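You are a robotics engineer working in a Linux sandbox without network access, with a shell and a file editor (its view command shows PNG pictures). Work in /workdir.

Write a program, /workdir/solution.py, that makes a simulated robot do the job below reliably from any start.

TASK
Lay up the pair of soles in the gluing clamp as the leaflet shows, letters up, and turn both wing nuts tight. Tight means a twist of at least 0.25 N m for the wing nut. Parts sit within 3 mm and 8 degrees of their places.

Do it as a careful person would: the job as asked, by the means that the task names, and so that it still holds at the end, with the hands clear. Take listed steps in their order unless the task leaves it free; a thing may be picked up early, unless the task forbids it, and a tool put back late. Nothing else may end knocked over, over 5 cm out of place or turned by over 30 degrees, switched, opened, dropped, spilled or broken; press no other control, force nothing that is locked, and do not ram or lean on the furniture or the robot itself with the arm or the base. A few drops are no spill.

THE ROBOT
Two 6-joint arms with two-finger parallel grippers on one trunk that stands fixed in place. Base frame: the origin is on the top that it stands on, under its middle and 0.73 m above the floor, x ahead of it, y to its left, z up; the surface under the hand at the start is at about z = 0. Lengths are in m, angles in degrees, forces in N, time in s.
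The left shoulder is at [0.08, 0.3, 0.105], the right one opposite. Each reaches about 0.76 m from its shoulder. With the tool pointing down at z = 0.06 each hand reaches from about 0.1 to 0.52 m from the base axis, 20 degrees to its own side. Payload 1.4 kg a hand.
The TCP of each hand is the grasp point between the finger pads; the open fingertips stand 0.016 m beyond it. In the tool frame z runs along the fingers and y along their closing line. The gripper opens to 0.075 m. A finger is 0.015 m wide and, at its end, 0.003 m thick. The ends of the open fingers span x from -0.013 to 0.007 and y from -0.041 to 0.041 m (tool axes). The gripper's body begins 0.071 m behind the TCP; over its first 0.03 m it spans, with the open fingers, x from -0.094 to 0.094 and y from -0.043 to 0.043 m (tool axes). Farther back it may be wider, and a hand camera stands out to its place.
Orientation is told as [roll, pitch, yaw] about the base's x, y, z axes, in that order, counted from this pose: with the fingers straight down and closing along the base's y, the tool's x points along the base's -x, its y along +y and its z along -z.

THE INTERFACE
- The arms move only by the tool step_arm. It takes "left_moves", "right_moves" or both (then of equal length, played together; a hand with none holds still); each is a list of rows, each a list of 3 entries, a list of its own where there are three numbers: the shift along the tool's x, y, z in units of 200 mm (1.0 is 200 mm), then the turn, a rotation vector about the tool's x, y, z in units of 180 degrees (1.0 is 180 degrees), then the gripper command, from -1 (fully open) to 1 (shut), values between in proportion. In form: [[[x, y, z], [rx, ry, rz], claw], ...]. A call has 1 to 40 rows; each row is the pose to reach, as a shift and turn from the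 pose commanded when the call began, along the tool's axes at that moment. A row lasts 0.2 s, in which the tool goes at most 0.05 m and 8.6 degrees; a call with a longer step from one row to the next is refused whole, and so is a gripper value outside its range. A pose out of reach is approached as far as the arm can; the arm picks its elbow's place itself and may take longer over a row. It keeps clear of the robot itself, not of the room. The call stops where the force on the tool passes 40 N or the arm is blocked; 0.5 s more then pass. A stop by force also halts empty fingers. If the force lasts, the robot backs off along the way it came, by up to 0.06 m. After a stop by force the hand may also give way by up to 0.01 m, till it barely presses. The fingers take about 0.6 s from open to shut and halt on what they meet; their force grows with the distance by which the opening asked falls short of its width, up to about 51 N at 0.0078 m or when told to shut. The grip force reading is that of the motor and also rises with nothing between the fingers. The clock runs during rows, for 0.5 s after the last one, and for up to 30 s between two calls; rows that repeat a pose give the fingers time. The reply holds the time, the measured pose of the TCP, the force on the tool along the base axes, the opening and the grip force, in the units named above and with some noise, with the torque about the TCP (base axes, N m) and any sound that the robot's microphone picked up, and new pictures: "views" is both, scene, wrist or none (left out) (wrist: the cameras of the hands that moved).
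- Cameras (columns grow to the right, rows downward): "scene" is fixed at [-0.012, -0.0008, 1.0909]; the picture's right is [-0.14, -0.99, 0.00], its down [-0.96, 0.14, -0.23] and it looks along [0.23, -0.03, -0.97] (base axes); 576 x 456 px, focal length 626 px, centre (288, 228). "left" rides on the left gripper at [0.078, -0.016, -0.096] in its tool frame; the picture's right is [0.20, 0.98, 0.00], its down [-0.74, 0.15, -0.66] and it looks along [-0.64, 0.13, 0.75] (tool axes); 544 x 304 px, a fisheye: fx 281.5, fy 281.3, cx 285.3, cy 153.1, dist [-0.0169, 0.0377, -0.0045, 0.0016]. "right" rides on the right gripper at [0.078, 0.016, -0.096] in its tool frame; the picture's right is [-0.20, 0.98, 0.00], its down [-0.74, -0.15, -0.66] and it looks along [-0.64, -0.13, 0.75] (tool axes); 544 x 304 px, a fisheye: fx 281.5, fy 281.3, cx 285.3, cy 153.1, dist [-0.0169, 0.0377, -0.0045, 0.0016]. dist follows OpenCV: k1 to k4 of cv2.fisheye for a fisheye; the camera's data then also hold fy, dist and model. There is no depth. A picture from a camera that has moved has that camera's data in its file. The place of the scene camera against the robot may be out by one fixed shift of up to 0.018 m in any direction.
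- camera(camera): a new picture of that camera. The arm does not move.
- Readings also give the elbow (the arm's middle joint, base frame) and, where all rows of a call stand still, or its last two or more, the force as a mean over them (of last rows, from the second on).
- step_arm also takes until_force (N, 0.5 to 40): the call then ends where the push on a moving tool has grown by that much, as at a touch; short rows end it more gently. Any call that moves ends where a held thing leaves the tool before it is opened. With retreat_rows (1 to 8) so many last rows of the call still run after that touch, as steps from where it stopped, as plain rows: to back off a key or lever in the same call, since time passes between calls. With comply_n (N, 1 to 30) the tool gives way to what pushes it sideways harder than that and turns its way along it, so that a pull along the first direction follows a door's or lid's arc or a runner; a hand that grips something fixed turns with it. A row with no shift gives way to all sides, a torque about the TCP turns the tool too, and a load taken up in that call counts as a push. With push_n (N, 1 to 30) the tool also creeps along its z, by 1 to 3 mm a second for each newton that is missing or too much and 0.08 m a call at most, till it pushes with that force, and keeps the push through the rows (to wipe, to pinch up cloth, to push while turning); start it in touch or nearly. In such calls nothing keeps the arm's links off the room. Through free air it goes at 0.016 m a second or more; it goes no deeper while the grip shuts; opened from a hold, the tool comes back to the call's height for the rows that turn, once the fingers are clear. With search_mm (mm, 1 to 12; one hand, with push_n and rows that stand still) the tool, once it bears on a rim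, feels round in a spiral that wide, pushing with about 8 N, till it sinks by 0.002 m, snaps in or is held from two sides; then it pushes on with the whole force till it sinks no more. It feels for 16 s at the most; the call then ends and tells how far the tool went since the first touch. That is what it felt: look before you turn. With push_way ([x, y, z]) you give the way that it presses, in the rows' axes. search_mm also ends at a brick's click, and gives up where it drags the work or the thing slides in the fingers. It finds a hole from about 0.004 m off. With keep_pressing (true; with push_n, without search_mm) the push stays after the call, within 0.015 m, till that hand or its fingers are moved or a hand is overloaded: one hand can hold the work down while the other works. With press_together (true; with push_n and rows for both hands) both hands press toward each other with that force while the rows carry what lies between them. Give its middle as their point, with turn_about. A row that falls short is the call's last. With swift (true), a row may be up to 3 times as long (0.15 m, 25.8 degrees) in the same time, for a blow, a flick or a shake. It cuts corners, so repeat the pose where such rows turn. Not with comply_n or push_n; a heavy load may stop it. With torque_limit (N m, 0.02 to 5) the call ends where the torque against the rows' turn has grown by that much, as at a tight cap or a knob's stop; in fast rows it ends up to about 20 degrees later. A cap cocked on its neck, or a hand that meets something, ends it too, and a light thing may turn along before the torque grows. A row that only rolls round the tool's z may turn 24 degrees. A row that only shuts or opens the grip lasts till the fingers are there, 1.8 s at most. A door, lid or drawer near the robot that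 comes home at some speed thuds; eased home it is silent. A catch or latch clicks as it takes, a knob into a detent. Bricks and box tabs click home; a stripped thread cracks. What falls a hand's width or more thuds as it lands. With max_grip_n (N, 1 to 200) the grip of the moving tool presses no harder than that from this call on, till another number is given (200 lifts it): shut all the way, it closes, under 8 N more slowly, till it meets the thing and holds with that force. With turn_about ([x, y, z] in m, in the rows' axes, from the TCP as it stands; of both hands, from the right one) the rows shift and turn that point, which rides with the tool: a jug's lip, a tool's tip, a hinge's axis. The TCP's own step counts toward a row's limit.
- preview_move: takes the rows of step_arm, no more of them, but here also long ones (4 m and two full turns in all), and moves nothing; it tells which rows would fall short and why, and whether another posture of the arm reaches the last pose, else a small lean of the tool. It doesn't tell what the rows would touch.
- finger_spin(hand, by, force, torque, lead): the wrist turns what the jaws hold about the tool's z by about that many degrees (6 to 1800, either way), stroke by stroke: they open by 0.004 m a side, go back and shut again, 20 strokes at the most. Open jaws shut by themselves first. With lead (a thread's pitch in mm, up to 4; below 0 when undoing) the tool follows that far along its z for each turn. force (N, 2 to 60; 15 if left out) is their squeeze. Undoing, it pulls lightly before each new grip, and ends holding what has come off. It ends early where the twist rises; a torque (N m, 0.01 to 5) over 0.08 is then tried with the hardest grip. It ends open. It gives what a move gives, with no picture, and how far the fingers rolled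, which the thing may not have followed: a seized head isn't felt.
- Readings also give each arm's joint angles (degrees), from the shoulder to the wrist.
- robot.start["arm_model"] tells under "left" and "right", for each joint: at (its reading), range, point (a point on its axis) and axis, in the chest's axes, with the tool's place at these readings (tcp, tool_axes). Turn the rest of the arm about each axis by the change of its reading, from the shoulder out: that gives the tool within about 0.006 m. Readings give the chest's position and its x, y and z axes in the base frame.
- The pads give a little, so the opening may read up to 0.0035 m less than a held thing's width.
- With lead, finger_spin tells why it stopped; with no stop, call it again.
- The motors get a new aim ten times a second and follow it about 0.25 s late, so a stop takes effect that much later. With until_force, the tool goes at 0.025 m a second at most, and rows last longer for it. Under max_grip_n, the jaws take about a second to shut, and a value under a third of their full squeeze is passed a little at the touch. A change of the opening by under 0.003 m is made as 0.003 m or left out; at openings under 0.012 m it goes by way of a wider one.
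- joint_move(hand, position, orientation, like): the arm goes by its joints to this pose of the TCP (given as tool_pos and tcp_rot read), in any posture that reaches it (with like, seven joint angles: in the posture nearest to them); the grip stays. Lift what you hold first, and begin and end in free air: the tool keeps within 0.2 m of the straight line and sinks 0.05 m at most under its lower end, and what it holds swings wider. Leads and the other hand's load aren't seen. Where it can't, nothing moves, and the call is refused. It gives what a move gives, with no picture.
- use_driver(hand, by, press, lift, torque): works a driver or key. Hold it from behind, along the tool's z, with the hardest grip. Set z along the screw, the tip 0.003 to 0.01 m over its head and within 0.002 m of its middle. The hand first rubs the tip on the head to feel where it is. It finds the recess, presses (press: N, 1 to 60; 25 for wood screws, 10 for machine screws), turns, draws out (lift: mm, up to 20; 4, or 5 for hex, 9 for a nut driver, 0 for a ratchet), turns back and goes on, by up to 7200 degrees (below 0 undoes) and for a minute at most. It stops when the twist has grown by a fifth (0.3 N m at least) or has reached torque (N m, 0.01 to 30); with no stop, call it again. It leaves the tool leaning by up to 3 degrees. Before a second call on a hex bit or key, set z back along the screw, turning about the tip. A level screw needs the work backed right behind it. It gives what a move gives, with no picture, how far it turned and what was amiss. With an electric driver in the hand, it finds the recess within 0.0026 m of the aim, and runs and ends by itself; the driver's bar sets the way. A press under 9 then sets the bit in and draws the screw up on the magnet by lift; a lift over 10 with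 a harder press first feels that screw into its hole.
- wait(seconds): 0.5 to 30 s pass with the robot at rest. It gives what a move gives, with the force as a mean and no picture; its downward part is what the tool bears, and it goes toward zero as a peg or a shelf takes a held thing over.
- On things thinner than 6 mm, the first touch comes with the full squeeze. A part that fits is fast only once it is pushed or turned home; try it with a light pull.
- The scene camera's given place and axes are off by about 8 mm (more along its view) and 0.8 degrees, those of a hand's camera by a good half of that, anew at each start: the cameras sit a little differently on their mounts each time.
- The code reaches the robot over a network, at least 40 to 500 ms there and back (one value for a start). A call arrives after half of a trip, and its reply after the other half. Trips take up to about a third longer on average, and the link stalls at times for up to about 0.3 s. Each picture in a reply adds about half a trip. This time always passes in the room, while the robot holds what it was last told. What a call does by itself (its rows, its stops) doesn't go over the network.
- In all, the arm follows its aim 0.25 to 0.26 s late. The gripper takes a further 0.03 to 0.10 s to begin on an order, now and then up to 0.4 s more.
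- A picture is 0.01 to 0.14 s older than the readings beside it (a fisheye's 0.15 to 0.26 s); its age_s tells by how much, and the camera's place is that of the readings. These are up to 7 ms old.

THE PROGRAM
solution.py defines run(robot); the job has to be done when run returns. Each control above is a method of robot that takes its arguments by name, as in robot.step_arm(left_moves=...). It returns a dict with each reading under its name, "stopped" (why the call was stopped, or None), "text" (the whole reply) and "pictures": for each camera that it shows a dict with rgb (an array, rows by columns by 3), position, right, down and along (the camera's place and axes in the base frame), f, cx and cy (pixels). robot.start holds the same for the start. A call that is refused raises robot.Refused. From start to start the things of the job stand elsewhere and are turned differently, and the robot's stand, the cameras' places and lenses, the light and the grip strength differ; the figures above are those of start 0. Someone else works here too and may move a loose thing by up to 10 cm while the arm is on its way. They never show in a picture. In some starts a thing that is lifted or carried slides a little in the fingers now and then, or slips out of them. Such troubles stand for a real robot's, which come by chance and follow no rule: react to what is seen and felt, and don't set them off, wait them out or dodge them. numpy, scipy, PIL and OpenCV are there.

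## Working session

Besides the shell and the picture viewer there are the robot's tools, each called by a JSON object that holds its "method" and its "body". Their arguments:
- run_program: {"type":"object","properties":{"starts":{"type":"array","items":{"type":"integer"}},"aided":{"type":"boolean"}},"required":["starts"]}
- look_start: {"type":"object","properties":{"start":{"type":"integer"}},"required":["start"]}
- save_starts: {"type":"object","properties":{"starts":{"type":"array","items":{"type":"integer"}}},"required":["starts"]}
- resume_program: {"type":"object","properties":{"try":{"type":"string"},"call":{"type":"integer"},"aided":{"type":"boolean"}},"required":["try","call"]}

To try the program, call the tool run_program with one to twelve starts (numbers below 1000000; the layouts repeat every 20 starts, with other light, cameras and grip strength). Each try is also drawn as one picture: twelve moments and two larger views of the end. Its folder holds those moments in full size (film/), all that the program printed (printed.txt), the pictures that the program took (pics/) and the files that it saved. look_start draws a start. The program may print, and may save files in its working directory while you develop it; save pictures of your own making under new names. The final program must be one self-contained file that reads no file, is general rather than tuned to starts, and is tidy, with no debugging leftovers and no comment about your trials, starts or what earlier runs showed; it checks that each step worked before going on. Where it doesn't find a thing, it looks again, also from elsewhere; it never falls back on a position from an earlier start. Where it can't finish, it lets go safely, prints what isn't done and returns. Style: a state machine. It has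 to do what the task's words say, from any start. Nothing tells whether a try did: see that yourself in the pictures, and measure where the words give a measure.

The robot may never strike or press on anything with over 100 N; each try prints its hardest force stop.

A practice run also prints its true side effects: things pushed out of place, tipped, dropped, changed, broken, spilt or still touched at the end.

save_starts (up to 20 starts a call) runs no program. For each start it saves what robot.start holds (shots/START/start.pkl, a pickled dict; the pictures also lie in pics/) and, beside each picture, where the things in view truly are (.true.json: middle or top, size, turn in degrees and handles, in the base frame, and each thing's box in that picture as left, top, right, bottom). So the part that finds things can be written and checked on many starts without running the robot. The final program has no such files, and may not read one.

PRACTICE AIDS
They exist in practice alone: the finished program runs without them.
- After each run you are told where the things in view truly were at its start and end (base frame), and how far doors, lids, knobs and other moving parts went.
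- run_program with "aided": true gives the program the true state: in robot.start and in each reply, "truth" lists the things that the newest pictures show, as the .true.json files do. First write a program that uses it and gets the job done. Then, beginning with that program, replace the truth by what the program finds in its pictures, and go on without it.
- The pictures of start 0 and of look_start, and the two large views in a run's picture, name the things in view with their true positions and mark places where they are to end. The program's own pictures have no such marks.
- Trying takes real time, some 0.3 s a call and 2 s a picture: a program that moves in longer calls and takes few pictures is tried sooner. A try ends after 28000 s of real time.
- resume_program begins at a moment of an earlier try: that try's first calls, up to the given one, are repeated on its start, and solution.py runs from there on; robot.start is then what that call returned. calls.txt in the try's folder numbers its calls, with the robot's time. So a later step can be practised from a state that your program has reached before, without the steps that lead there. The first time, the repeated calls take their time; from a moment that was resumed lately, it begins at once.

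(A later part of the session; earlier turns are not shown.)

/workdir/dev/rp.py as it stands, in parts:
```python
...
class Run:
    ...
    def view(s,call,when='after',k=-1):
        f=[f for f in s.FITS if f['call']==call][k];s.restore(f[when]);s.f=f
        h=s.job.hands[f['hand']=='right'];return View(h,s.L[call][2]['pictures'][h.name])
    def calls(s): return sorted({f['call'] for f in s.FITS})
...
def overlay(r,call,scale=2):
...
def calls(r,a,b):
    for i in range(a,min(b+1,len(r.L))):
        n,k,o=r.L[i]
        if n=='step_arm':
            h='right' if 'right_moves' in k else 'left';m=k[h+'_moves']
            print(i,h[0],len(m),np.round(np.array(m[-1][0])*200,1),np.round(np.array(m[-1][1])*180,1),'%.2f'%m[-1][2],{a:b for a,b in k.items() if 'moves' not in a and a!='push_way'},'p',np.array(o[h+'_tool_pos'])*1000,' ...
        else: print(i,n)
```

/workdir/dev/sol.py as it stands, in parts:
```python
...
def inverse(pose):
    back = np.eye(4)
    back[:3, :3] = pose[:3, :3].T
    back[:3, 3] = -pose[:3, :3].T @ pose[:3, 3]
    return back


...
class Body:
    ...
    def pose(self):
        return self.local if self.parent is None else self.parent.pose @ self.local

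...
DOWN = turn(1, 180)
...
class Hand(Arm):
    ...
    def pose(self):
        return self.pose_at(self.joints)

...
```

```bash
cd /workdir; sed -n 300,426p src/g_job.py
```

```text
        if not found:
            note("The clamp was not found; looking again")
            self.bed.local = None
            return self.survey
        self.filter.furniture = furniture(self.board)
        for lean in (0, 8):
            self.find_parts(views, lean)
        return self.choose if self.seat is None else self.plan

    def search(self):
        """Look for the part from several sides round the place where it was."""
        hand, part = self.leg.hand, self.part
        place, part.local, views = part.pose[:3, 3], None, []
        self.searches += 1
        if self.searches % 3 == 0:
            return self.survey
        bearing = np.arctan2(*(place - hand.base)[1::-1]) / RAD
        self.rig.move(hand, [self.hover(hand, hand.pose, max(SKY + TIP - hand.pose[2, 3], 0))], stride=0.015)
        hand.claw = FULL_OPENING
        for back, yaw in ((0.02, 0), (0.04, 60), (0.11, 0), (0.04, -60)):
            pose = flat(*place[:2], SKY + TIP, bearing + yaw) @ shift(x=-back) @ DOWN
            self.go(hand, self.hover(hand, pose, 0), SKY)
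            views.append(self.look(hand))
            views[-1].fix(self.board)
            if self.searches == 1 and len(views) % 2 == 0 and self.find(views, [part]):
                return self.plan
        return self.plan if self.find(views, [part], 8) else self.survey

    def choose(self):
        """Take up the leaflet's next step."""
        self.seat = next((seat for seat in self.seats if seat.part is None), None)
        if self.seat is None:
            return self.finish
        free = [part for part in self.parts if (part.kind, part.side) == (self.seat.kind, self.seat.side)
                and part not in self.laid]
        self.part = min(free, key=lambda part: length((part.pose - self.place)[:3, 3]) if part.known else np.inf)
        self.options = list(itertools.product(self.hands, side_grasps(self.part) + face_grasps(self.part)))
        self.tries = self.searches = 0
        return self.plan

    def plan(self):
        """Decide on the next carry of the part."""
        self.tries += 1
        held = self.part.parent in self.hands
        if self.tries > self.TRIES + 3 * held:
            return self.give_up
        if not self.part.known:
            note("The", self.part.name, "was not found; looking again")
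            return self.survey
        planner = Planner(self.options, self.filter, self.board, self.part)
        holder = None
        if held:
            # A part that will not go into its place is put down and taken anew.
            grasp, final = self.leg.grasp, self.leg.final and self.misses < 2 and self.tries <= self.TRIES
            holder = self.leg.hand, Grasp(above(inverse(self.part.local), 2 * MM), grasp.width, 0, final, grasp.tipping)
        legs = planner.plan(self.part.pose, self.seat.goals(self.bed), self.seat.entry(self.bed), holder)
        if legs is not None:
            self.leg = legs[0]
            return self.carry if held else self.approach
        note("No way found to carry the", self.part.name)
        if held:
            self.leg = Leg(*holder, self.origin, self.origin)
            return self.carry
        leg = planner.drag(self.part.pose)
        self.leg = leg or self.leg
        return self.drag if leg else self.survey

    def drag(self):
        """Move a part into the open, with the shut fingers pressed lightly on its top or on the ground behind it."""
        hand, part, rig = self.leg.hand, self.part, self.rig
        way, hand.claw = (self.leg.target - part.pose)[:3, 3], 0
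        over = self.hover(hand, part.pose @ self.leg.grasp.pose, 0.04)
        if self.go(hand, over, self.floor(hand, part.pose)) and self.measure_resting(self.look(hand), part):
            rig.move(hand, [above(part.pose @ self.leg.grasp.pose, 3 * MM)], stride=6 * MM)
            rig.move(hand, [hand.pose] * 6, push_n=5)
            rig.move(hand, [shift(*way + DRAG_LAG * unit(way)) @ hand.pose], stride=3 * MM, push_n=5)
            rig.move(hand, [above(hand.pose, Planner.LIFT)], stride=6 * MM)
        return self.search

    def approach(self):
        """Bring the open hand over the part and find the part exactly."""
        hand, grasp, part = self.leg.hand, self.leg.grasp, self.part
        planned = part.pose
        hand.claw = grasp.opening + 12 * MM
        if not self.go(hand, self.hover(hand, planned @ grasp.pose, 0.055), self.floor(hand, planned)):
            grasp.cost += 4
            self.park(hand)
            return self.plan
        view = self.look(hand)
        if not self.measure_resting(view, part):
            local, part.local = part.local, None
            view.fix(self.board)
            if not self.find([view], [part]):
                part.local = local
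                return self.search
        return self.grip if alike(planned, part.pose) else self.plan

    def floor(self, hand, pose):
        """Long ways lead over the height of the studs, wherever the clamp may have been put meanwhile."""
        return SKY - 12 * MM if length((hand.pose - pose)[:2, 3]) > 0.1 else 0.0

    def grip(self):
        """Close on the part, lift it and see how it sits in the fingers."""
        hand, grasp, part, rig = self.leg.hand, self.leg.grasp, self.part, self.rig
        top = carry(part.pose, part.points)[:, 2].max()
        hand.claw = grasp.opening
        planned, tool = part.pose, part.pose @ grasp.pose
        rig.move(hand, [backed(tool, min(top - carry(tool, (0, 0, TIP))[2] + 7 * MM, Planner.LIFT))], stride=0.012)
        if not self.measure_resting(self.look(hand), part):
            return self.search
        if not alike(planned, part.pose):
            return self.plan
        tool = part.pose @ grasp.pose
        rig.move(hand, [backed(tool, 5 * MM)], stride=5 * MM)
        if hand.force[2] < TOUCH:
            rig.reach(hand, tool, 3 * MM)
        if length((hand.pose - tool)[:3, 3]) < 3.5 * MM and hand.force[2] < 2.5 * TOUCH:
            rig.jaws(hand, 0, GRIP.get(part.kind, 30))
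        if not 0.75 * grasp.width - 2.5 * MM < hand.width < grasp.width + 3.5 * MM:
            note("The fingers did not close well on the", part.name)
            rig.jaws(hand, grasp.opening)
            rig.move(hand, [backed(hand.pose, Planner.LIFT)], stride=0.01)
            grasp.cost += 4
            return self.search
        self.origin, seated = part.pose, inverse(hand.pose) @ part.pose
        seated[1, 3] += (inverse(grasp.pose) - seated)[1, 3]
        self.filter.put(part, hand, hand.pose @ seated, np.array([MM, 0.6 * MM, 0.6 * MM, 0.7, 1.5, 1.5]))
```

```bash
cd /workdir; export OMP_NUM_THREADS=1 OPENBLAS_NUM_THREADS=1; grep -n "" runs/041_start608/trace.txt | sed -n '/Step: heel nut/,+75p' | cut -c1-170; cd dev; python3 -c "
from rp import *
r=Run('041_start608');calls(r,655,700)"
```

```text
336:[558] ## Step: heel nut
337:[558] leg right relay grasp (-1.0 16.0 5.5 | yaw 0.0 tilt 90.0) to (459.7 -273.9 18.9 | yaw 119.9 tilt 30.0)
338:[560]  fit bed q0.74 n163 d1.6mm 0.3deg
339:[560]  fit nut q0.88 n74 d2.8mm 10.4deg (425.3 -274.3 18.2 | yaw -50.5 tilt 88.7)
340:[560] approach -> plan
341:[560] leg right relay grasp (-1.0 16.0 5.5 | yaw 0.0 tilt 90.0) to (459.7 -273.8 18.9 | yaw 119.9 tilt 30.0)
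342:[562]  fit bed q0.76 n155 d0.4mm 0.1deg
343:[562]  fit nut q0.86 n49 d1.3mm 2.4deg (425.5 -273.1 17.9 | yaw -50.7 tilt 88.0)
344:[564]  fit bed q0.77 n154 d1.7mm 0.2deg
345:[564]  fit nut q0.97 n37 d0.6mm 2.0deg (426.2 -273.0 17.8 | yaw -51.6 tilt 88.0)
346:[568] grip width 10.1 inhand (-0.8 16.3 5.4 | yaw -0.1 tilt 90.2)
347:[570]  fit bed q0.00 n0 d0.0mm 0.0deg
348:[570] carry -> set_right
349:[579] set_right -> plan
350:[579] leg right final grasp (0.0 -0.0 18.5 | yaw 180.0 tilt 0.0) to (248.3 -118.4 83.2 | yaw -70.4 tilt 0.2)
351:[581]  fit bed q0.82 n205 d2.3mm 0.3deg
352:[581]  fit nut q0.79 n62 d4.5mm 1.4deg (460.8 -270.7 9.6 | yaw 118.5 tilt 0.1)
353:[583]  fit bed q0.83 n171 d1.0mm 0.0deg
354:[583]  fit nut q0.79 n61 d0.7mm 0.2deg (460.9 -270.3 9.6 | yaw 118.3 tilt 0.1)
355:[588]  fit nut q0.71 n58 d0.9mm 0.6deg (461.2 -268.9 27.8 | yaw 118.0 tilt 0.4)
356:[588]  fit nut q0.69 n59 d0.7mm 1.1deg (461.0 -269.0 27.7 | yaw 118.0 tilt 1.0)
357:[588] grip width 15.7 inhand (0.2 0.7 19.2 | yaw -180.0 tilt 0.4)
358:[591]  fit bed q0.70 n391 d2.5mm 0.1deg
359:[591]  fit nut q0.37 n71 d0.0mm 0.0deg seat(0.2 2.0 17.9 | yaw -160.5 tilt 0.1)
360:[591]  fit nut q0.34 n71 d0.0mm 0.0deg seat(0.2 2.0 17.9 | yaw -160.5 tilt 0.1)
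361:[593]  fit bed q0.73 n377 d0.7mm 0.0deg
362:[593]  fit nut q0.29 n70 d0.0mm 0.0deg seat(-0.2 0.8 13.5 | yaw -159.9 tilt 0.1)
363:[593]  fit nut q0.31 n62 d0.0mm 0.0deg seat(-0.2 0.8 13.5 | yaw -159.9 tilt 0.1)
364:[609]  fit bed q0.71 n393 d1.1mm 0.3deg
365:[609]  fit nut q0.27 n56 d0.0mm 0.0deg seat(-0.7 0.6 0.2 | yaw -159.9 tilt 0.3)
366:[609]  fit nut q0.42 n43 d0.0mm 0.0deg seat(-0.7 0.6 0.2 | yaw -159.9 tilt 0.3)
367:[609] insert -> start_thread
368:[609] start_thread -> run_down
369:[610] ## stroke 0 180 z -0.9 [-0.06  0.08  0.08] [ 2.4 -1.5  6.6]
370:[615] ## stroke 1 180 z -3.2 [-0.01  0.11 -0.04] [-0.7 -3.1  3.9]
371:[621] ## stroke 2 180 z -3.3 [-0.09  0.16  0.06] [2.7 1.  1.1]
372:[624]  fit bed q0.64 n466 d1.8mm 0.2deg
373:[627] ## stroke 3 180 z -2.1 [-0.04  0.02  0.03] [3.2 1.7 0.3]
374:[632] ## stroke 4 180 z -2.8 [-0.08  0.02  0.04] [ 2.3  3.2 -0.2]
375:[637] ## stroke 5 180 z -3.1 [0.01 0.07 0.05] [ 3.2  0.1 -0.9]
376:[640]  fit bed q0.62 n456 d2.1mm 0.3deg
377:[643] ## stroke 6 179 z -3.2 [-0.12 -0.06  0.07] [ 2.6  2.8 -0.1]
378:[648] ## stroke 7 180 z -4.3 [-0.29  0.04  0.09] [4.7 3.7 0.5]
379:[653] ## stroke 8 180 z -5.9 [-0.18  0.07  0.06] [0.4 0.4 0.4]
380:[656]  fit bed q0.63 n459 d2.0mm 0.3deg
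381:[660] ## stroke 9 179 z -5.7 [-0.04  0.12  0.05] [ 1.7  2.1 -1. ]
382:[665] ## stroke 10 180 z -6.1 [-0.27  0.01  0.08] [3.  3.5 1.5]
383:[670] ## stroke 11 179 z -7.6 [0.   0.11 0.11] [ 2.2  1.4 -0.1]
384:[673]  fit bed q0.63 n455 d1.9mm 0.2deg
385:[677] STOP stopped in row 6 (right hand): the torque grew by the amount asked; the commanded pose is now the measured one
386:[677] run_down -> tighten
387:[678] STOP stopped in row 26 (right hand): the torque grew by the amount asked; the commanded pose is now the measured one
388:[680] STOP stopped in row 33 (right hand): the held thing left the tool; the commanded pose is now the measured one
389:[683] ## tighten 12 178 [-0.05  0.04  0.  ] [1.6 0.9 3.3]
390:[683] tighten -> regrip
391:[683] ## stroke 12 178 z -1.2 [-0.05  0.04  0.  ] [1.6 0.9 3.3]
392:[688] regrip -> tighten
393:[689] STOP stopped in row 5 (right hand): the held thing left the tool; the commanded pose is now the measured one
394:[696] ## tighten 13 179 [-0.05  0.02  0.04] [ 1.1 -0.3 -0.2]
395:[696] tighten -> regrip
396:[696] ## stroke 13 179 z 7.9 [-0.05  0.02  0.04] [ 1.1 -0.3 -0.2]
397:[701] regrip -> leave_nut
398:[701] ## The nut did not run down the stud
399:[703] leave_nut -> search
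400:[706]  fit bed q0.21 n592 d0.0mm 0.0deg
401:[708]  fit bed q0.12 n590 d0.0mm 0.0deg
402:[710]  fit bed q0.27 n591 d0.0mm 0.0deg
403:[712]  fit bed q0.20 n627 d0.0mm 0.0deg
404:[712]    cand nut q0.61 (413.3 -96.6 17.7 | yaw -164.3 tilt 85.7)
405:[712] search -> survey
406:[746] ## The clamp was not found; looking again
407:[746] survey -> survey
408:[780] survey: bed (316.3 -116.7 10.3 | yaw -1.2 tilt 0.0) board (339.7 -118.8 -0.3 | yaw 0.1 tilt 0.1) 
409:     nut (481.5 -449.9 26.3 | yaw 81.4 tilt 133.7)
410:[780] survey -> plan
411:[780] ## No way found to carry the nut
655 r 25 [-2.7  0.4  0. ] [   0.3    1.1 -179.8] -0.60 {} p [ 248.2 -116.6  101.6] F [2.5, 1.7, 0.6] T [0.01, -0.01, -0.02] w 0.0595 0.1 
656 camera
657 r 2 [ 0.1 -1.9 -0.5] [ 0.4 -0.1 -0.1] -0.60 {} p [ 249.4 -116.6  101.9] F [1.9, 1.9, 1.5] T [-0.01, 0.03, -0.01] w 0.0595 0.1 
658 r 2 [ 0.2 -0.4  0.1] [ 0.1  0.  -0. ] -0.60 {} p [ 249.7 -116.7  101.8] F [-0.5, -1.6, -1.3] T [0.01, 0.04, 0.0] w 0.0595 0.0 
659 r 2 [0. 0. 0.] [0. 0. 0.] 1.00 {'max_grip_n': 200} p [ 250.5 -116.2  101.7] F [-0.4, 0.4, -1.1] T [0.05, -0.04, -0.05] w 0.015 50.6 
660 r 26 [-2.5 -0.7  0.2] [ -0.7  -1.4 179.9] 1.00 {'torque_limit': 0.25} p [ 251.1 -112.9  101. ] F [1.7, 2.1, -1.0] T [-0.04, 0.12, 0.05] w 0.015 51.6 
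661 r 2 [0. 0. 0.] [0. 0. 0.] -0.60 {'max_grip_n': 200} p [ 251.8 -113.4  101.5] F [-0.3, 1.4, -1.5] T [0.01, -0.03, -0.01] w 0.0595 0.2 
662 r 25 [-3.1 -1.4  0.6] [   0.6    1.3 -179.7] -0.60 {} p [ 250.8 -118.6  101.6] F [1.8, 1.7, 1.5] T [-0.02, -0.01, 0.04] w 0.0595 0.0 
663 r 2 [-0.4  0.1  0.4] [-0.   0.1 -0.2] -0.60 {} p [ 250.2 -117.8  101.3] F [1.7, 1.7, 1.0] T [0.01, 0.01, 0.03] w 0.0595 0.1 
664 r 2 [0. 0. 0.] [0. 0. 0.] 1.00 {'max_grip_n': 200} p [ 250.7 -117.6  101. ] F [0.8, -1.1, 0.4] T [0.13, -0.1, 0.0] w 0.015 51.0 
665 r 26 [-4.5  0.2  0.2] [   0.1    0.6 -179.9] 1.00 {'torque_limit': 0.25} p [ 251.2 -112.5  100.3] F [3.0, 3.5, 1.5] T [-0.27, 0.01, 0.08] w 0.0147 50.7 
666 r 2 [0. 0. 0.] [0. 0. 0.] -0.60 {'max_grip_n': 200} p [ 248.9 -113.4  100.5] F [-2.3, -0.6, 0.2] T [0.01, 0.0, 0.0] w 0.0602 0.1 
667 r 25 [-4.2 -0.6  0.6] [   0.2    1.1 -179.9] -0.60 {} p [ 249.1 -117.6  100. ] F [1.6, 1.8, 1.7] T [0.0, 0.0, -0.05] w 0.0602 0.0 
668 r 2 [ 0.1 -0.3  0.1] [ 0.1  0.  -0.2] -0.60 {} p [ 249.6 -117.9   99.8] F [0.3, 1.6, 0.4] T [-0.01, -0.05, -0.04] w 0.0602 0.0 
669 r 2 [0. 0. 0.] [0. 0. 0.] 1.00 {'max_grip_n': 200} p [ 250.3 -117.4   99.5] F [0.9, 1.3, 0.0] T [0.11, -0.01, 0.01] w 0.015 51.3 
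670 r 26 [-4.   0.2  0.6] [ -0.1  -0.2 179.9] 1.00 {'torque_limit': 0.25} p [ 251.  -113.1   98.7] F [2.2, 1.4, -0.1] T [0.0, 0.11, 0.11] w 0.015 51.2 
671 r 2 [0. 0. 0.] [0. 0. 0.] -0.60 {'max_grip_n': 200} p [ 249.8 -114.4   99.3] F [2.4, 1.5, 0.3] T [0.04, 0.02, 0.02] w 0.0598 0.0 
672 r 25 [-3.6 -0.7 -0.7] [   0.2    0.5 -179.6] -0.60 {} p [ 248.7 -118.1   98.7] F [1.5, 1.6, 1.1] T [-0.02, 0.0, 0.02] w 0.0598 0.0 
673 camera
674 r 2 [-0.3 -1.9 -1.1] [ 0.3 -0.1 -0.1] -0.60 {} p [ 249.5 -116.5  100.1] F [-0.3, 0.0, -0.5] T [0.03, 0.0, -0.02] w 0.0598 0.0 
675 r 2 [ 0.3 -0.5 -0.1] [ 0. -0. -0.] -0.60 {} p [ 249.8 -116.7  100. ] F [-1.0, -2.1, 0.4] T [0.01, 0.02, 0.02] w 0.0598 0.0 
676 r 2 [0. 0. 0.] [0. 0. 0.] 1.00 {'max_grip_n': 200} p [ 250.8 -116.5  101.1] F [-1.2, -0.8, 0.6] T [-0.01, -0.01, -0.05] w 0.015 51.5 
677 r 26 [-2.8 -0.8 -0.3] [   0.4    1.  -179.8] 1.00 {'torque_limit': 0.25} p [ 249.8 -116.5  101. ] F [0.8, 2.8, 3.4] T [0.04, -0.23, -0.06] w 0.0147 51.1 stopped in row 6 (right hand): the torque grew by the amount asked; the commanded pose is now the measured one
678 r 37 [-0.3  0.9  0.1] [-0.3 -0.5 60. ] 1.00 {'torque_limit': 0.5} p [ 249.5 -116.4  100.9] F [-1.0, 0.1, 0.3] T [-0.02, -0.2, 0.02] w 0.0147 50.9 stopped in row 26 (right hand): the torque grew by the amount asked; the commanded pose is now the measured one
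679 r 2 [ 0.   0.1 -0. ] [-0.  -0.1  5. ] 1.00 {} p [ 249.7 -116.8  100.9] F [0.0, 3.4, 1.6] T [-0.21, -0.31, 0.42] w 0.0147 50.9 
680 r 36 [0.3 0.6 0.1] [-0.1 -1.1 58.2] 1.00 {'torque_limit': 0.5} p [ 249.6 -115.3  104.7] F [0.3, -1.2, 1.2] T [-0.04, 0.0, 0.05] w 0.0 34.3 stopped in row 33 (right hand): the held thing left the tool; the commanded pose is now the measured one
681 r 2 [-0.  0. -0.] [ 0.  -0.1  5. ] 1.00 {} p [ 250.1 -115.2  105.2] F [2.4, 1.9, 1.2] T [-0.01, 0.02, 0.03] w 0.0 35.0 
682 r 21 [-0.7  0.2 -0.3] [ 0.1 -1.1 36.2] 1.00 {'torque_limit': 0.5} p [ 249.7 -115.8  105.5] F [3.0, 1.1, 1.5] T [0.03, 0.0, 0.06] w 0.0 34.8 
683 r 2 [ 0.  -0.6 -0.3] [ 0.1 -0.1  4.8] 1.00 {} p [ 249.8 -115.7  105.2] F [1.6, 0.9, 3.3] T [-0.05, 0.04, 0.0] w 0.0 34.5 
684 r 2 [0. 0. 0.] [0. 0. 0.] -0.60 {'max_grip_n': 200} p [ 267.6 -102.5  110.3] F [3.8, 1.6, 4.4] T [-0.02, 0.0, 0.0] w 0.0595 0.1 
685 r 26 [ -8.  -20.8   7.9] [   2.3    9.2 -179.3] -0.60 {} p [ 210.9 -121.1   95.5] F [-6.5, 4.6, 2.8] T [0.15, 0.05, 0.12] w 0.0595 0.1 
686 r 14 [  8.2 -35.8 -10.5] [ 8.9  3.7 -0.2] -0.60 {} p [ 215.2 -120.7   97.7] F [-20.5, 5.1, -0.6] T [0.11, 0.11, 0.31] w 0.0584 0.0 
687 r 13 [  7.4 -32.   -7.4] [ 8.7  2.7 -0.4] -0.60 {} p [ 250.3 -128.7  102.5] F [-15.3, 4.5, -0.5] T [-0.03, 0.27, 0.16] w 0.0588 0.2 
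688 r 2 [0. 0. 0.] [0. 0. 0.] 1.00 {'max_grip_n': 200} p [ 270.3 -128.1  107.6] F [-11.8, -2.5, -0.4] T [0.26, -0.01, -0.03] w 0.0129 50.8 
689 r 37 [ 5.2 23.  -1.8] [-5.3  5.2 59.5] 1.00 {'torque_limit': 0.5} p [ 297.1 -125.5  114.5] F [-1.0, 1.2, 0.6] T [0.0, 0.07, 0.01] w 0.0 36.8 stopped in row 5 (right hand): the held thing left the tool; the commanded pose is now the measured one
690 r 2 [ 3.8  2.  -0. ] [-0.6  1.1  4.8] 1.00 {} p [ 294.9 -129.6  113.9] F [-1.0, -1.2, -0.5] T [-0.02, -0.03, 0.03] w 0.0 36.6 
691 r 37 [27.7 39.7 -5.2] [-7.4 13.2 57.8] 1.00 {'torque_limit': 0.5} p [ 260.3 -163.1  113.8] F [0.1, 0.0, 0.2] T [-0.03, -0.03, 0.06] w 0.0 36.6 
692 r 2 [3.7 1.4 0.1] [-0.5  0.9  4.8] 1.00 {} p [ 256.6 -164.   113.8] F [2.6, 2.1, 0.9] T [-0.02, -0.04, 0.02] w 0.0 36.4 
693 r 37 [28.1 38.7 -5.6] [-7.  13.6 57.9] 1.00 {'torque_limit': 0.5} p [ 212.1 -146.6  113.1] F [1.4, 1.2, 0.8] T [0.0, 0.0, 0.0] w 0.0 37.0 
694 r 2 [3.2 2.2 0.2] [-0.5  1.1  4.8] 1.00 {} p [ 209.6 -143.4  113.6] F [1.7, 0.7, -0.3] T [-0.05, -0.01, 0.01] w 0.0 36.3 
695 r 21 [20.8 17.7 -2.1] [-3.7  7.5 32. ] 1.00 {'torque_limit': 0.5} p [ 201.1 -118.2  113.3] F [-0.8, -1.5, -0.9] T [-0.02, -0.01, 0.04] w 0.0 36.6 
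696 r 2 [3.2 1.5 0.2] [-0.4  1.   5. ] 1.00 {} p [ 201.3 -114.5  113.8] F [1.1, -0.3, -0.2] T [-0.05, 0.02, 0.04] w 0.0 37.0 
697 r 2 [0. 0. 0.] [0. 0. 0.] -0.60 {'max_grip_n': 200} p [ 201.  -114.3  113.8] F [0.3, 0.7, 1.1] T [0.0, 0.03, -0.01] w 0.0598 0.1 
698 r 27 [-21.   46.5   0.7] [   9.5  -21.  -176.9] -0.60 {} p [ 249.6 -139.9  105. ] F [2.1, -5.6, 1.6] T [-0.25, -0.23, -0.28] w 0.0598 0.1 
699 r 9 [-20.3  -6.8   2.8] [ 0.9 -5.6 -1.6] -0.60 {} p [ 249.4 -138.2  105. ] F [2.3, -13.8, -1.5] T [-0.18, -0.07, -0.41] w 0.0598 0.1 
700 r 8 [-18.6  -6.5   3.1] [ 1.1 -5.1 -1.3] -0.60 {} p [ 248.9 -136.8  104.6] F [7.1, -15.3, 1.9] T [-0.19, -0.05, -0.54] w 0.0595 0.2 
```

```bash
cd /workdir; cat src/a_shapes.py | sed -n 1,310p | grep -n -i -E "nut|hub|wing|STUD|LEAD" ; cat src/b_arm.py
```

```text
1:"""Lay up a pair of soles in the gluing clamp and tighten both wing nuts.
123:PLATE, PIN_TOP, STUD_TOP = 8 * MM, 47 * MM, 78 * MM
124:STUD_X, SOLE_Y, GROOVE_DEPTH = 42 * MM, 51.8 * MM, 3 * MM
126:             "bar": 10 * MM, "washer": 8 * MM, "nut": 11 * MM}
141:WING = np.array([(7, 1), (16, 4), (24, 12), (24.5, 19), (21, 23), (15, 22.5), (7, 10)]) * MM
142:HUB_RADIUS, HUB_TOP, LEAD_IN = 8.5 * MM, THICKNESS["nut"], 5.2 * MM
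251:        studs = [Prism([circle(4 * MM, (x, 0), 16)], PLATE, STUD_TOP - 0.5 * MM, "metal")
252:                 for x in (STUD_X, -STUD_X)]
253:        return [Prism([oblong((0.2, 0.2), 8 * MM)], 0, PLATE, "steel", step=4 * MM)] + pins + studs
254:    if kind == "nut":
255:        hub = Prism([circle(HUB_RADIUS), circle(4 * MM, count=12)[::-1]], 0, HUB_TOP, "zinc", step=2 * MM)
256:        return [hub] + [Prism([WING], -1.7 * MM, 1.7 * MM, "zinc", place=turn(2, yaw) @ turn(0, 90),
266:        inner, outer = STUD_X - 10.5 * MM, STUD_X + 10.5 * MM
275:    lying = shift(z=HUB_RADIUS) @ turn(0, 90) @ shift(z=-HUB_TOP)
276:    ways = [np.eye(4)] + [lying @ turn(2, roll) for roll in (0, -14, 14) if kind == "nut"]
# ---------------------------------------------------------------- arms

JOINT_LOW = np.array([-148, -88, 2, -88, 2, -118.0])
JOINT_HIGH = np.array([173, 118, 175, 88, 178, 118.0])
UPPER_ARM, FOREARM, WRIST_DROP = 0.264, np.array([0.245, 0, 0.06]), 0.074
FULL_SPAN = UPPER_ARM + length(FOREARM)
WRIST_TO_TCP = np.array([0.044, 0, 0.1663])
DOWN = turn(1, 180)
FULL_OPENING, TIP = 75 * MM, 16 * MM
# One finger's rim in the tool frame, y counted from its gripping face.
FINGER = np.array([(-62.4, 3, -49), (-5.8, 0, 14), (5.4, 0, 16), (6.5, 2.5, 16), (7.2, 7.2, -12.5),
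                   (7.2, 25.7, -57), (8, 25.7, -66), (-64, 33, -60)]) * MM
FINGER_PIECES = ([0, 1, 2, 3, 4], [0, 4, 5, 6, 7])
# A hand's entries in the filter: joint offsets, sag under weight, camera mount, joint play.
OFFSETS, SAG, MOUNT, PLAY = slice(0, 6), slice(6, 9), slice(9, 15), slice(15, 21)
PLAY_SIGMA = np.array([0.2, 0.2, 0.25, 0.2, 0.2, 0.2])
HAND_SIGMA = np.r_[[2.0] * 6, [0.2] * 3, [4 * MM] * 3, [0.35] * 3, PLAY_SIGMA]


def tool_at(point, yaw, pitch=0.0, roll=0.0):
    return shift(*point) @ turn(2, yaw) @ turn(1, pitch) @ turn(0, roll) @ DOWN


class Arm:
    """Kinematics of one arm; side is 1 for the left and -1 for the right."""

    def __init__(self, side):
        self.side = side
        self.base = np.array([0.06, 0.3 * side, 0.105])

    def chain(self, joints):
        """The tool's pose and the point and axis of each joint."""
        links = [(self.base, 2, -self.side, 0), ((0.02, 0, 0), 1, 1, 0), ((0, 0, UPPER_ARM), 1, 1, 90),
                 (FOREARM, 1, 1, 90), ((0, 0, -WRIST_DROP), 0, self.side, 90), ((0, 0, 0), 2, self.side, 0)]
        pose, points, axes = np.eye(4), [], []
        for angle, (offset, axis, sense, zero) in zip(joints, links):
            pose = pose @ shift(*offset) @ turn(axis, sense * (angle - zero))
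            points.append(pose[:3, 3])
            axes.append(sense * pose[:3, axis])
        return pose @ DOWN @ shift(*WRIST_TO_TCP), np.array(points), np.array(axes)

    def posture(self, poses):
        """The wrist's place, and the tool's pitch, roll and spin against the arm's plane."""
        wrist = poses[..., :3, 3] - poses[..., :3, :3] @ WRIST_TO_TCP - self.base
        out = unit(wrist[..., :2])[..., None]
        axes = poses[..., :3, :3] * np.diag(DOWN)[:3]
        ahead = out[..., 0, :] * axes[..., 0, :] + out[..., 1, :] * axes[..., 1, :]
        aside = out[..., 0, :] * axes[..., 1, :] - out[..., 1, :] * axes[..., 0, :]
        angles = [np.arctan2(ahead[..., 2], axes[..., 2, 2]), np.arcsin(np.clip(-aside[..., 2], -1, 1)),
                  np.arctan2(aside[..., 0], aside[..., 1])]
        return np.concatenate([wrist, np.stack(angles, axis=-1) / RAD], axis=-1)

    def posed(self, posture):
        """The tool's pose in a posture."""
        bearing = np.arctan2(posture[1], posture[0]) / RAD
        return (flat(*(self.base + posture[:3]), bearing) @ turn(1, posture[3]) @ turn(0, posture[4])
                @ turn(2, posture[5]) @ DOWN @ shift(*WRIST_TO_TCP))

    def solve(self, poses, longest=FULL_SPAN):
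        """Joint angles for tool poses, and by how much the arm falls short of its longest span."""
        x, y, z, pitch, roll, spin = np.moveaxis(self.posture(poses), -1, 0)
        out = np.hypot(x, y) - 0.02 + WRIST_DROP * np.sin(pitch * RAD)
        up = z + WRIST_DROP * np.cos(pitch * RAD)
        span, fore = np.minimum(np.hypot(out, up), longest), length(FOREARM)
        rise = np.arccos(np.clip((UPPER_ARM ** 2 + span ** 2 - fore ** 2) / (2 * UPPER_ARM * span), -1, 1))
        bend = np.arccos(np.clip((span ** 2 - UPPER_ARM ** 2 - fore ** 2) / (2 * UPPER_ARM * fore), -1, 1))
        shoulder = (np.arctan2(out, up) - rise) / RAD
        elbow = (bend + np.arctan2(FOREARM[2], FOREARM[0])) / RAD
        joints = [-self.side * np.arctan2(y, x) / RAD, shoulder, elbow, pitch - shoulder - elbow + 180,
                  90 + self.side * roll, self.side * spin]
        return np.stack(joints, axis=-1), longest - np.hypot(out, up)

    def loads(self, joints):
        """Rough torque of the arm's own weight at each joint, sorted by the SAG entries."""
        pose, points, axes = self.chain(joints)
        masses = [(1.2, (points[1] + points[2]) / 2, 2), (1.0, (points[2] + points[3]) / 2, 3),
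                  (0.6, points[3], 4), (1.1, carry(pose, (-0.044, 0, -0.125)), 6)]
        table = np.zeros((6, 3))
        for joint, column in ((1, 0), (2, 1), (3, 2), (4, 2)):
            lever = sum(mass * (point - points[joint]) for mass, point, carriers in masses if joint < carriers)
            table[joint, column] = 9.8 * (lever[0] * axes[joint][1] - lever[1] * axes[joint][0])
        return table


class Hand(Arm):
    """An arm with its estimated errors, which turn readings into true poses and back."""

    known = True

    def __init__(self, side, start):
        super().__init__(side)
        self.name = "left" if side > 0 else "right"
        self.errors = np.zeros(len(HAND_SIGMA))
        self.slot = self.held = self.gain = None
        self.read(start)
        self.aim, self.claw = self.reading, self.width
        picture = start["pictures"][self.name]
        camera = shift(*picture["position"])
        camera[:3, :3] = Rotation.from_matrix(np.c_[picture["right"], picture["down"], picture["along"]]).as_matrix()
        self.mount = inverse(self.reading) @ camera

    def read(self, reply):
        self.reading = self.chain(np.delete(reply[self.name + "_joint angles"], 2))[0]
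        self.reading[:3, 3] = reply[self.name + "_tool_pos"]
        self.joints = self.solve(self.reading)[0]
        self.width = reply[self.name + "_width"]
        self.force = np.array(reply.get(self.name + "_mean force", reply[self.name + "_contact_force"]))
        self.torque = np.array(reply[self.name + "_torque"])

    def error_at(self, joints):
        return self.errors[OFFSETS] + self.loads(joints) @ self.errors[SAG] + self.errors[PLAY]

    def pose_at(self, joints):
        return self.chain(joints + self.error_at(joints))[0]

    @property
    def pose(self):
        return self.pose_at(self.joints)

    def camera_at(self, joints):
        return self.pose_at(joints) @ nudged(self.mount, self.errors[MOUNT])

    def joints_for(self, pose):
        """The readings at which the tool truly has this pose, or comes nearest to it."""
        joints = self.solve(pose, FULL_SPAN - 3 * MM)[0]
        return np.clip(joints - self.error_at(joints - self.errors[OFFSETS]), JOINT_LOW + 0.5, JOINT_HIGH - 0.5)

    def room(self, poses):
        """Degrees left to the nearest joint limit at true poses; 1.5 mm of reach count as one."""
        joints, spare = self.solve(poses, FULL_SPAN - 3 * MM)
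        joints = joints - self.errors[OFFSETS]
        return np.minimum(np.minimum(joints - JOINT_LOW, JOINT_HIGH - joints).min(-1), spare / (1.5 * MM))

    def motion(self, size):
        """The tool's world twist for each entry of the filter's state."""
        _, points, axes = self.chain(self.joints + self.error_at(self.joints))
        screws = np.vstack([np.cross(points, axes).T, axes.T]) * RAD
        columns = np.zeros((6, size))
        own = columns[:, self.slot]
        own[:, OFFSETS] = own[:, PLAY] = screws
        own[:, SAG] = screws @ self.loads(self.joints)
        return columns

    def camera_motion(self, size):
        columns = self.motion(size)
        columns[:, self.slot][:, MOUNT] = twists(self.pose[:3, :3], self.camera_at(self.joints)[:3, 3])
        return columns
```

```bash
cd /workdir/dev; export OMP_NUM_THREADS=1 OPENBLAS_NUM_THREADS=1; python3 -c "
from rp import *
r=Run('041_start608');calls(r,583,616)
for c in (588,591,593,609,624,673):
    v=r.view(c);h=r.job.hands[1];n=[p for p in r.job.parts if p.kind=='nut' and p not in r.job.laid][0]
    print(c,fmt(h.pose@DOWN),'read',np.round(h.reading[:3,3]*1e3,1),'nut',fmt(n.pose),'tool in nut',fmt(inverse(n.pose)@h.pose@DOWN))
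ims=[overlay(r,c) for c in (588,591,609,673)]
cv2.imwrite('/workdir/tmp/a.png',cv2.cvtColor(np.vstack([np.hstack([i[150:,250:950] for i in ims[:2]]),np.hstack([i[150:,250:950] for i in ims[2:]])]),cv2.COLOR_RGB2BGR))
"
```

```text
583 camera
584 r 5 [ 0.9  1.  14.9] [-0.2 -0.1  0.2] 0.28 {} p [ 463.5 -266.6   35.4] F [2.6, 0.2, 1.2] T [-0.03, 0.04, -0.01] w 0.0273 0.0 
585 r 3 [-0.4  0.5  4.6] [-0.1 -0.   0. ] 0.28 {} p [ 464.7 -266.    32.4] F [0.2, 0.4, 1.6] T [-0.02, 0.03, 0.0] w 0.0273 0.2 
586 r 2 [0. 0. 0.] [0. 0. 0.] 1.00 {'max_grip_n': 200} p [ 464.8 -265.9   32. ] F [-0.5, -1.0, 2.3] T [-0.03, 0.0, 0.04] w 0.0157 50.6 
587 r 5 [  0.3   0.3 -20.1] [ 0.1 -0.   0.2] 1.00 {} p [ 464.5 -265.6   50.3] F [0.4, 0.3, -1.6] T [0.04, -0.02, 0.03] w 0.0157 51.1 
588 camera
589 r 40 [ 231.4 -123.5  -72.6] [  -0.7    1.2 -171.6] 1.00 {} p [ 249.9 -115.   120.9] F [1.5, 1.0, 0.8] T [-0.02, 0.03, 0.0] w 0.0157 51.2 
590 r 1 [0. 0. 0.] [0. 0. 0.] 1.00 {} p [ 249.7 -114.9  120.9] F [0.4, 0.4, 0.7] T [-0.03, 0.0, -0.02] w 0.0157 51.1 
591 camera
592 r 2 [ 0.8 -2.4  4.3] [-0.   0.  -0.3] 1.00 {} p [ 251.3 -115.6  116.3] F [-0.1, 0.7, 1.1] T [0.01, 0.0, -0.03] w 0.0157 51.1 
593 camera
594 r 2 [ 0.3 -0.4  3.2] [-0.   0.   0.1] 1.00 {} p [ 251.3 -115.2  112.5] F [-0.2, 0.6, 1.5] T [0.05, 0.04, -0.04] w 0.0157 51.0 
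595 r 4 [0.1 0.2 2. ] [-0.  0. -0.] 1.00 {} p [ 251.7 -115.7  112.1] F [1.1, 2.8, 7.0] T [0.02, 0.1, -0.07] w 0.0157 50.9 
596 r 2 [-0.2  0.3  2.4] [-0.1  0.1 -0. ] 1.00 {} p [ 251.5 -115.8  111.7] F [0.6, 3.2, 12.0] T [-0.01, 0.09, -0.02] w 0.0157 50.7 
597 r 6 [ 1.8  0.2 -4.5] [-0.2  0.2  0. ] 1.00 {} p [ 250.6 -116.7  113.3] F [-0.5, -0.5, 1.0] T [0.01, -0.03, 0.0] w 0.0157 51.1 
598 r 2 [ 0.2 -0.   1.6] [ 0.1 -0.1  0. ] 1.00 {} p [ 250.6 -116.8  112.4] F [0.0, -0.1, 2.9] T [-0.05, 0.06, -0.06] w 0.0157 51.1 
599 r 2 [ 0.3 -0.2  1.9] [ 0.1 -0.1  0. ] 1.00 {} p [ 250.8 -117.2  112. ] F [1.1, 2.8, 10.2] T [-0.01, 0.09, 0.0] w 0.0157 51.1 
600 r 6 [-3.9 -0.1 -4. ] [ 0.  -0.1  0. ] 1.00 {} p [ 251.7 -113.   114.5] F [0.6, -0.8, 0.4] T [0.01, 0.01, 0.05] w 0.0157 50.9 
601 r 2 [-0.   0.7  1.9] [ 0.  -0.1  0. ] 1.00 {} p [ 250.6 -114.   112.2] F [1.1, 2.3, 4.9] T [0.03, 0.05, 0.01] w 0.0157 51.1 
602 r 2 [-0.2  0.3  1.8] [-0.  -0.1  0. ] 1.00 {} p [ 251.  -114.5  112. ] F [1.0, 4.1, 8.2] T [-0.04, 0.03, 0.0] w 0.0157 51.0 
603 r 5 [ 2.6 -1.4 -3.8] [-0.1 -0.  -0. ] 1.00 {} p [ 252.6 -117.5  113.8] F [0.5, 0.2, 0.6] T [-0.05, -0.04, -0.02] w 0.0157 50.5 
604 r 2 [-0.6  0.1  1.7] [ 0.  -0.1 -0. ] 1.00 {} p [ 251.9 -117.2  112.5] F [1.1, 1.2, 0.5] T [-0.04, -0.01, -0.02] w 0.0157 51.3 
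605 r 2 [-0.4 -0.1  1.9] [ 0.  -0.1 -0. ] 1.00 {} p [ 252.1 -117.3  110.8] F [-0.3, -1.3, 0.0] T [-0.02, -0.04, 0.02] w 0.0157 50.9 
606 r 2 [-0.4 -0.1  1.9] [ 0.1 -0.1 -0. ] 1.00 {} p [ 252.  -117.   109.4] F [-1.0, -0.6, 1.0] T [-0.06, 0.02, -0.03] w 0.0157 51.0 
607 r 2 [-0.3 -0.1  2.1] [ 0.1 -0.1 -0. ] 1.00 {} p [ 250.9 -116.8  107.6] F [1.2, 1.7, 5.0] T [-0.01, 0.11, 0.01] w 0.0157 51.1 
608 r 2 [-0.2 -0.3  2.2] [ 0.1 -0.1  0. ] 1.00 {} p [ 251.  -117.4  106.9] F [1.0, 1.3, 9.8] T [0.0, 0.07, -0.02] w 0.0157 51.0 
609 camera
610 r 26 [-3.6 -1.  -1.3] [   1.2    0.6 -180. ] 1.00 {'torque_limit': 0.25, 'push_n': 5} p [ 250.5 -111.4  105.7] F [2.4, -1.5, 6.6] T [-0.06, 0.08, 0.08] w 0.0157 50.7 
611 r 2 [0. 0. 0.] [0. 0. 0.] -0.60 {'max_grip_n': 200} p [ 250.8 -111.7  106.1] F [0.5, 0.1, -0.9] T [0.0, -0.03, -0.02] w 0.0598 0.0 
612 r 25 [-4.9 -1.6 -0.3] [   1.4    0.9 -179.6] -0.60 {} p [ 252.2 -115.6  104.2] F [1.5, 1.1, 2.0] T [0.0, 0.01, -0.04] w 0.0598 0.2 
613 r 2 [ 0.1  1.1 -0.7] [ 0.1  0.1 -0.2] -0.60 {} p [ 251.3 -116.6  105. ] F [1.5, 1.2, 0.7] T [-0.01, -0.02, -0.01] w 0.0598 0.1 
614 r 2 [0. 0. 0.] [0. 0. 0.] 1.00 {'max_grip_n': 200} p [ 250.8 -116.9  105.2] F [1.3, 2.0, 2.4] T [-0.03, 0.12, -0.04] w 0.0157 51.4 
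615 r 26 [-4.1  0.9  0.5] [   0.3    0.9 -179.8] 1.00 {'torque_limit': 0.25, 'push_n': 5} p [ 250.7 -112.7  103.2] F [-0.7, -3.1, 3.9] T [-0.01, 0.11, -0.04] w 0.0157 51.1 
616 r 2 [0. 0. 0.] [0. 0. 0.] -0.60 {'max_grip_n': 200} p [ 251.2 -112.7  103.7] F [-1.2, 0.7, -0.3] T [-0.04, 0.04, 0.02] w 0.0598 0.0 
588 (460.6 -268.9 47.1 | yaw -62.0 tilt 0.1) read [ 464.5 -265.6   50.3] nut (461.0 -269.0 27.7 | yaw 118.0 tilt 1.0) tool in nut (0.3 0.7 19.3 | yaw 180.0 tilt 1.0)
591 (247.2 -118.2 120.4 | yaw 109.3 tilt 0.5) read [ 249.7 -114.9  120.9] nut (246.4 -118.3 101.2 | yaw -70.7 tilt 0.2) tool in nut (0.2 0.7 19.2 | yaw -180.0 tilt 0.4)
593 (247.9 -118.7 116.0 | yaw 109.9 tilt 0.5) read [ 251.3 -115.6  116.3] nut (247.1 -118.8 96.8 | yaw -70.1 tilt 0.2) tool in nut (0.2 0.7 19.2 | yaw -180.0 tilt 0.4)
609 (249.0 -121.1 107.1 | yaw 110.0 tilt 0.6) read [ 251.  -117.4  106.9] nut (247.0 -119.4 83.5 | yaw -70.1 tilt 0.3) tool in nut (2.4 1.2 23.6 | yaw -180.0 tilt 0.4)
624 (246.8 -122.2 104.5 | yaw 109.6 tilt 1.4) read [ 248.6 -118.4  104.8] nut (247.6 -118.7 83.3 | yaw -70.2 tilt 0.2) tool in nut (3.0 -2.0 21.2 | yaw 179.8 tilt 1.2)
673 (246.7 -122.0 98.2 | yaw 109.5 tilt 1.2) read [ 248.7 -118.1   98.7] nut (247.4 -118.7 83.3 | yaw -70.2 tilt 0.2) tool in nut (2.8 -1.8 14.9 | yaw 179.6 tilt 1.0)
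```

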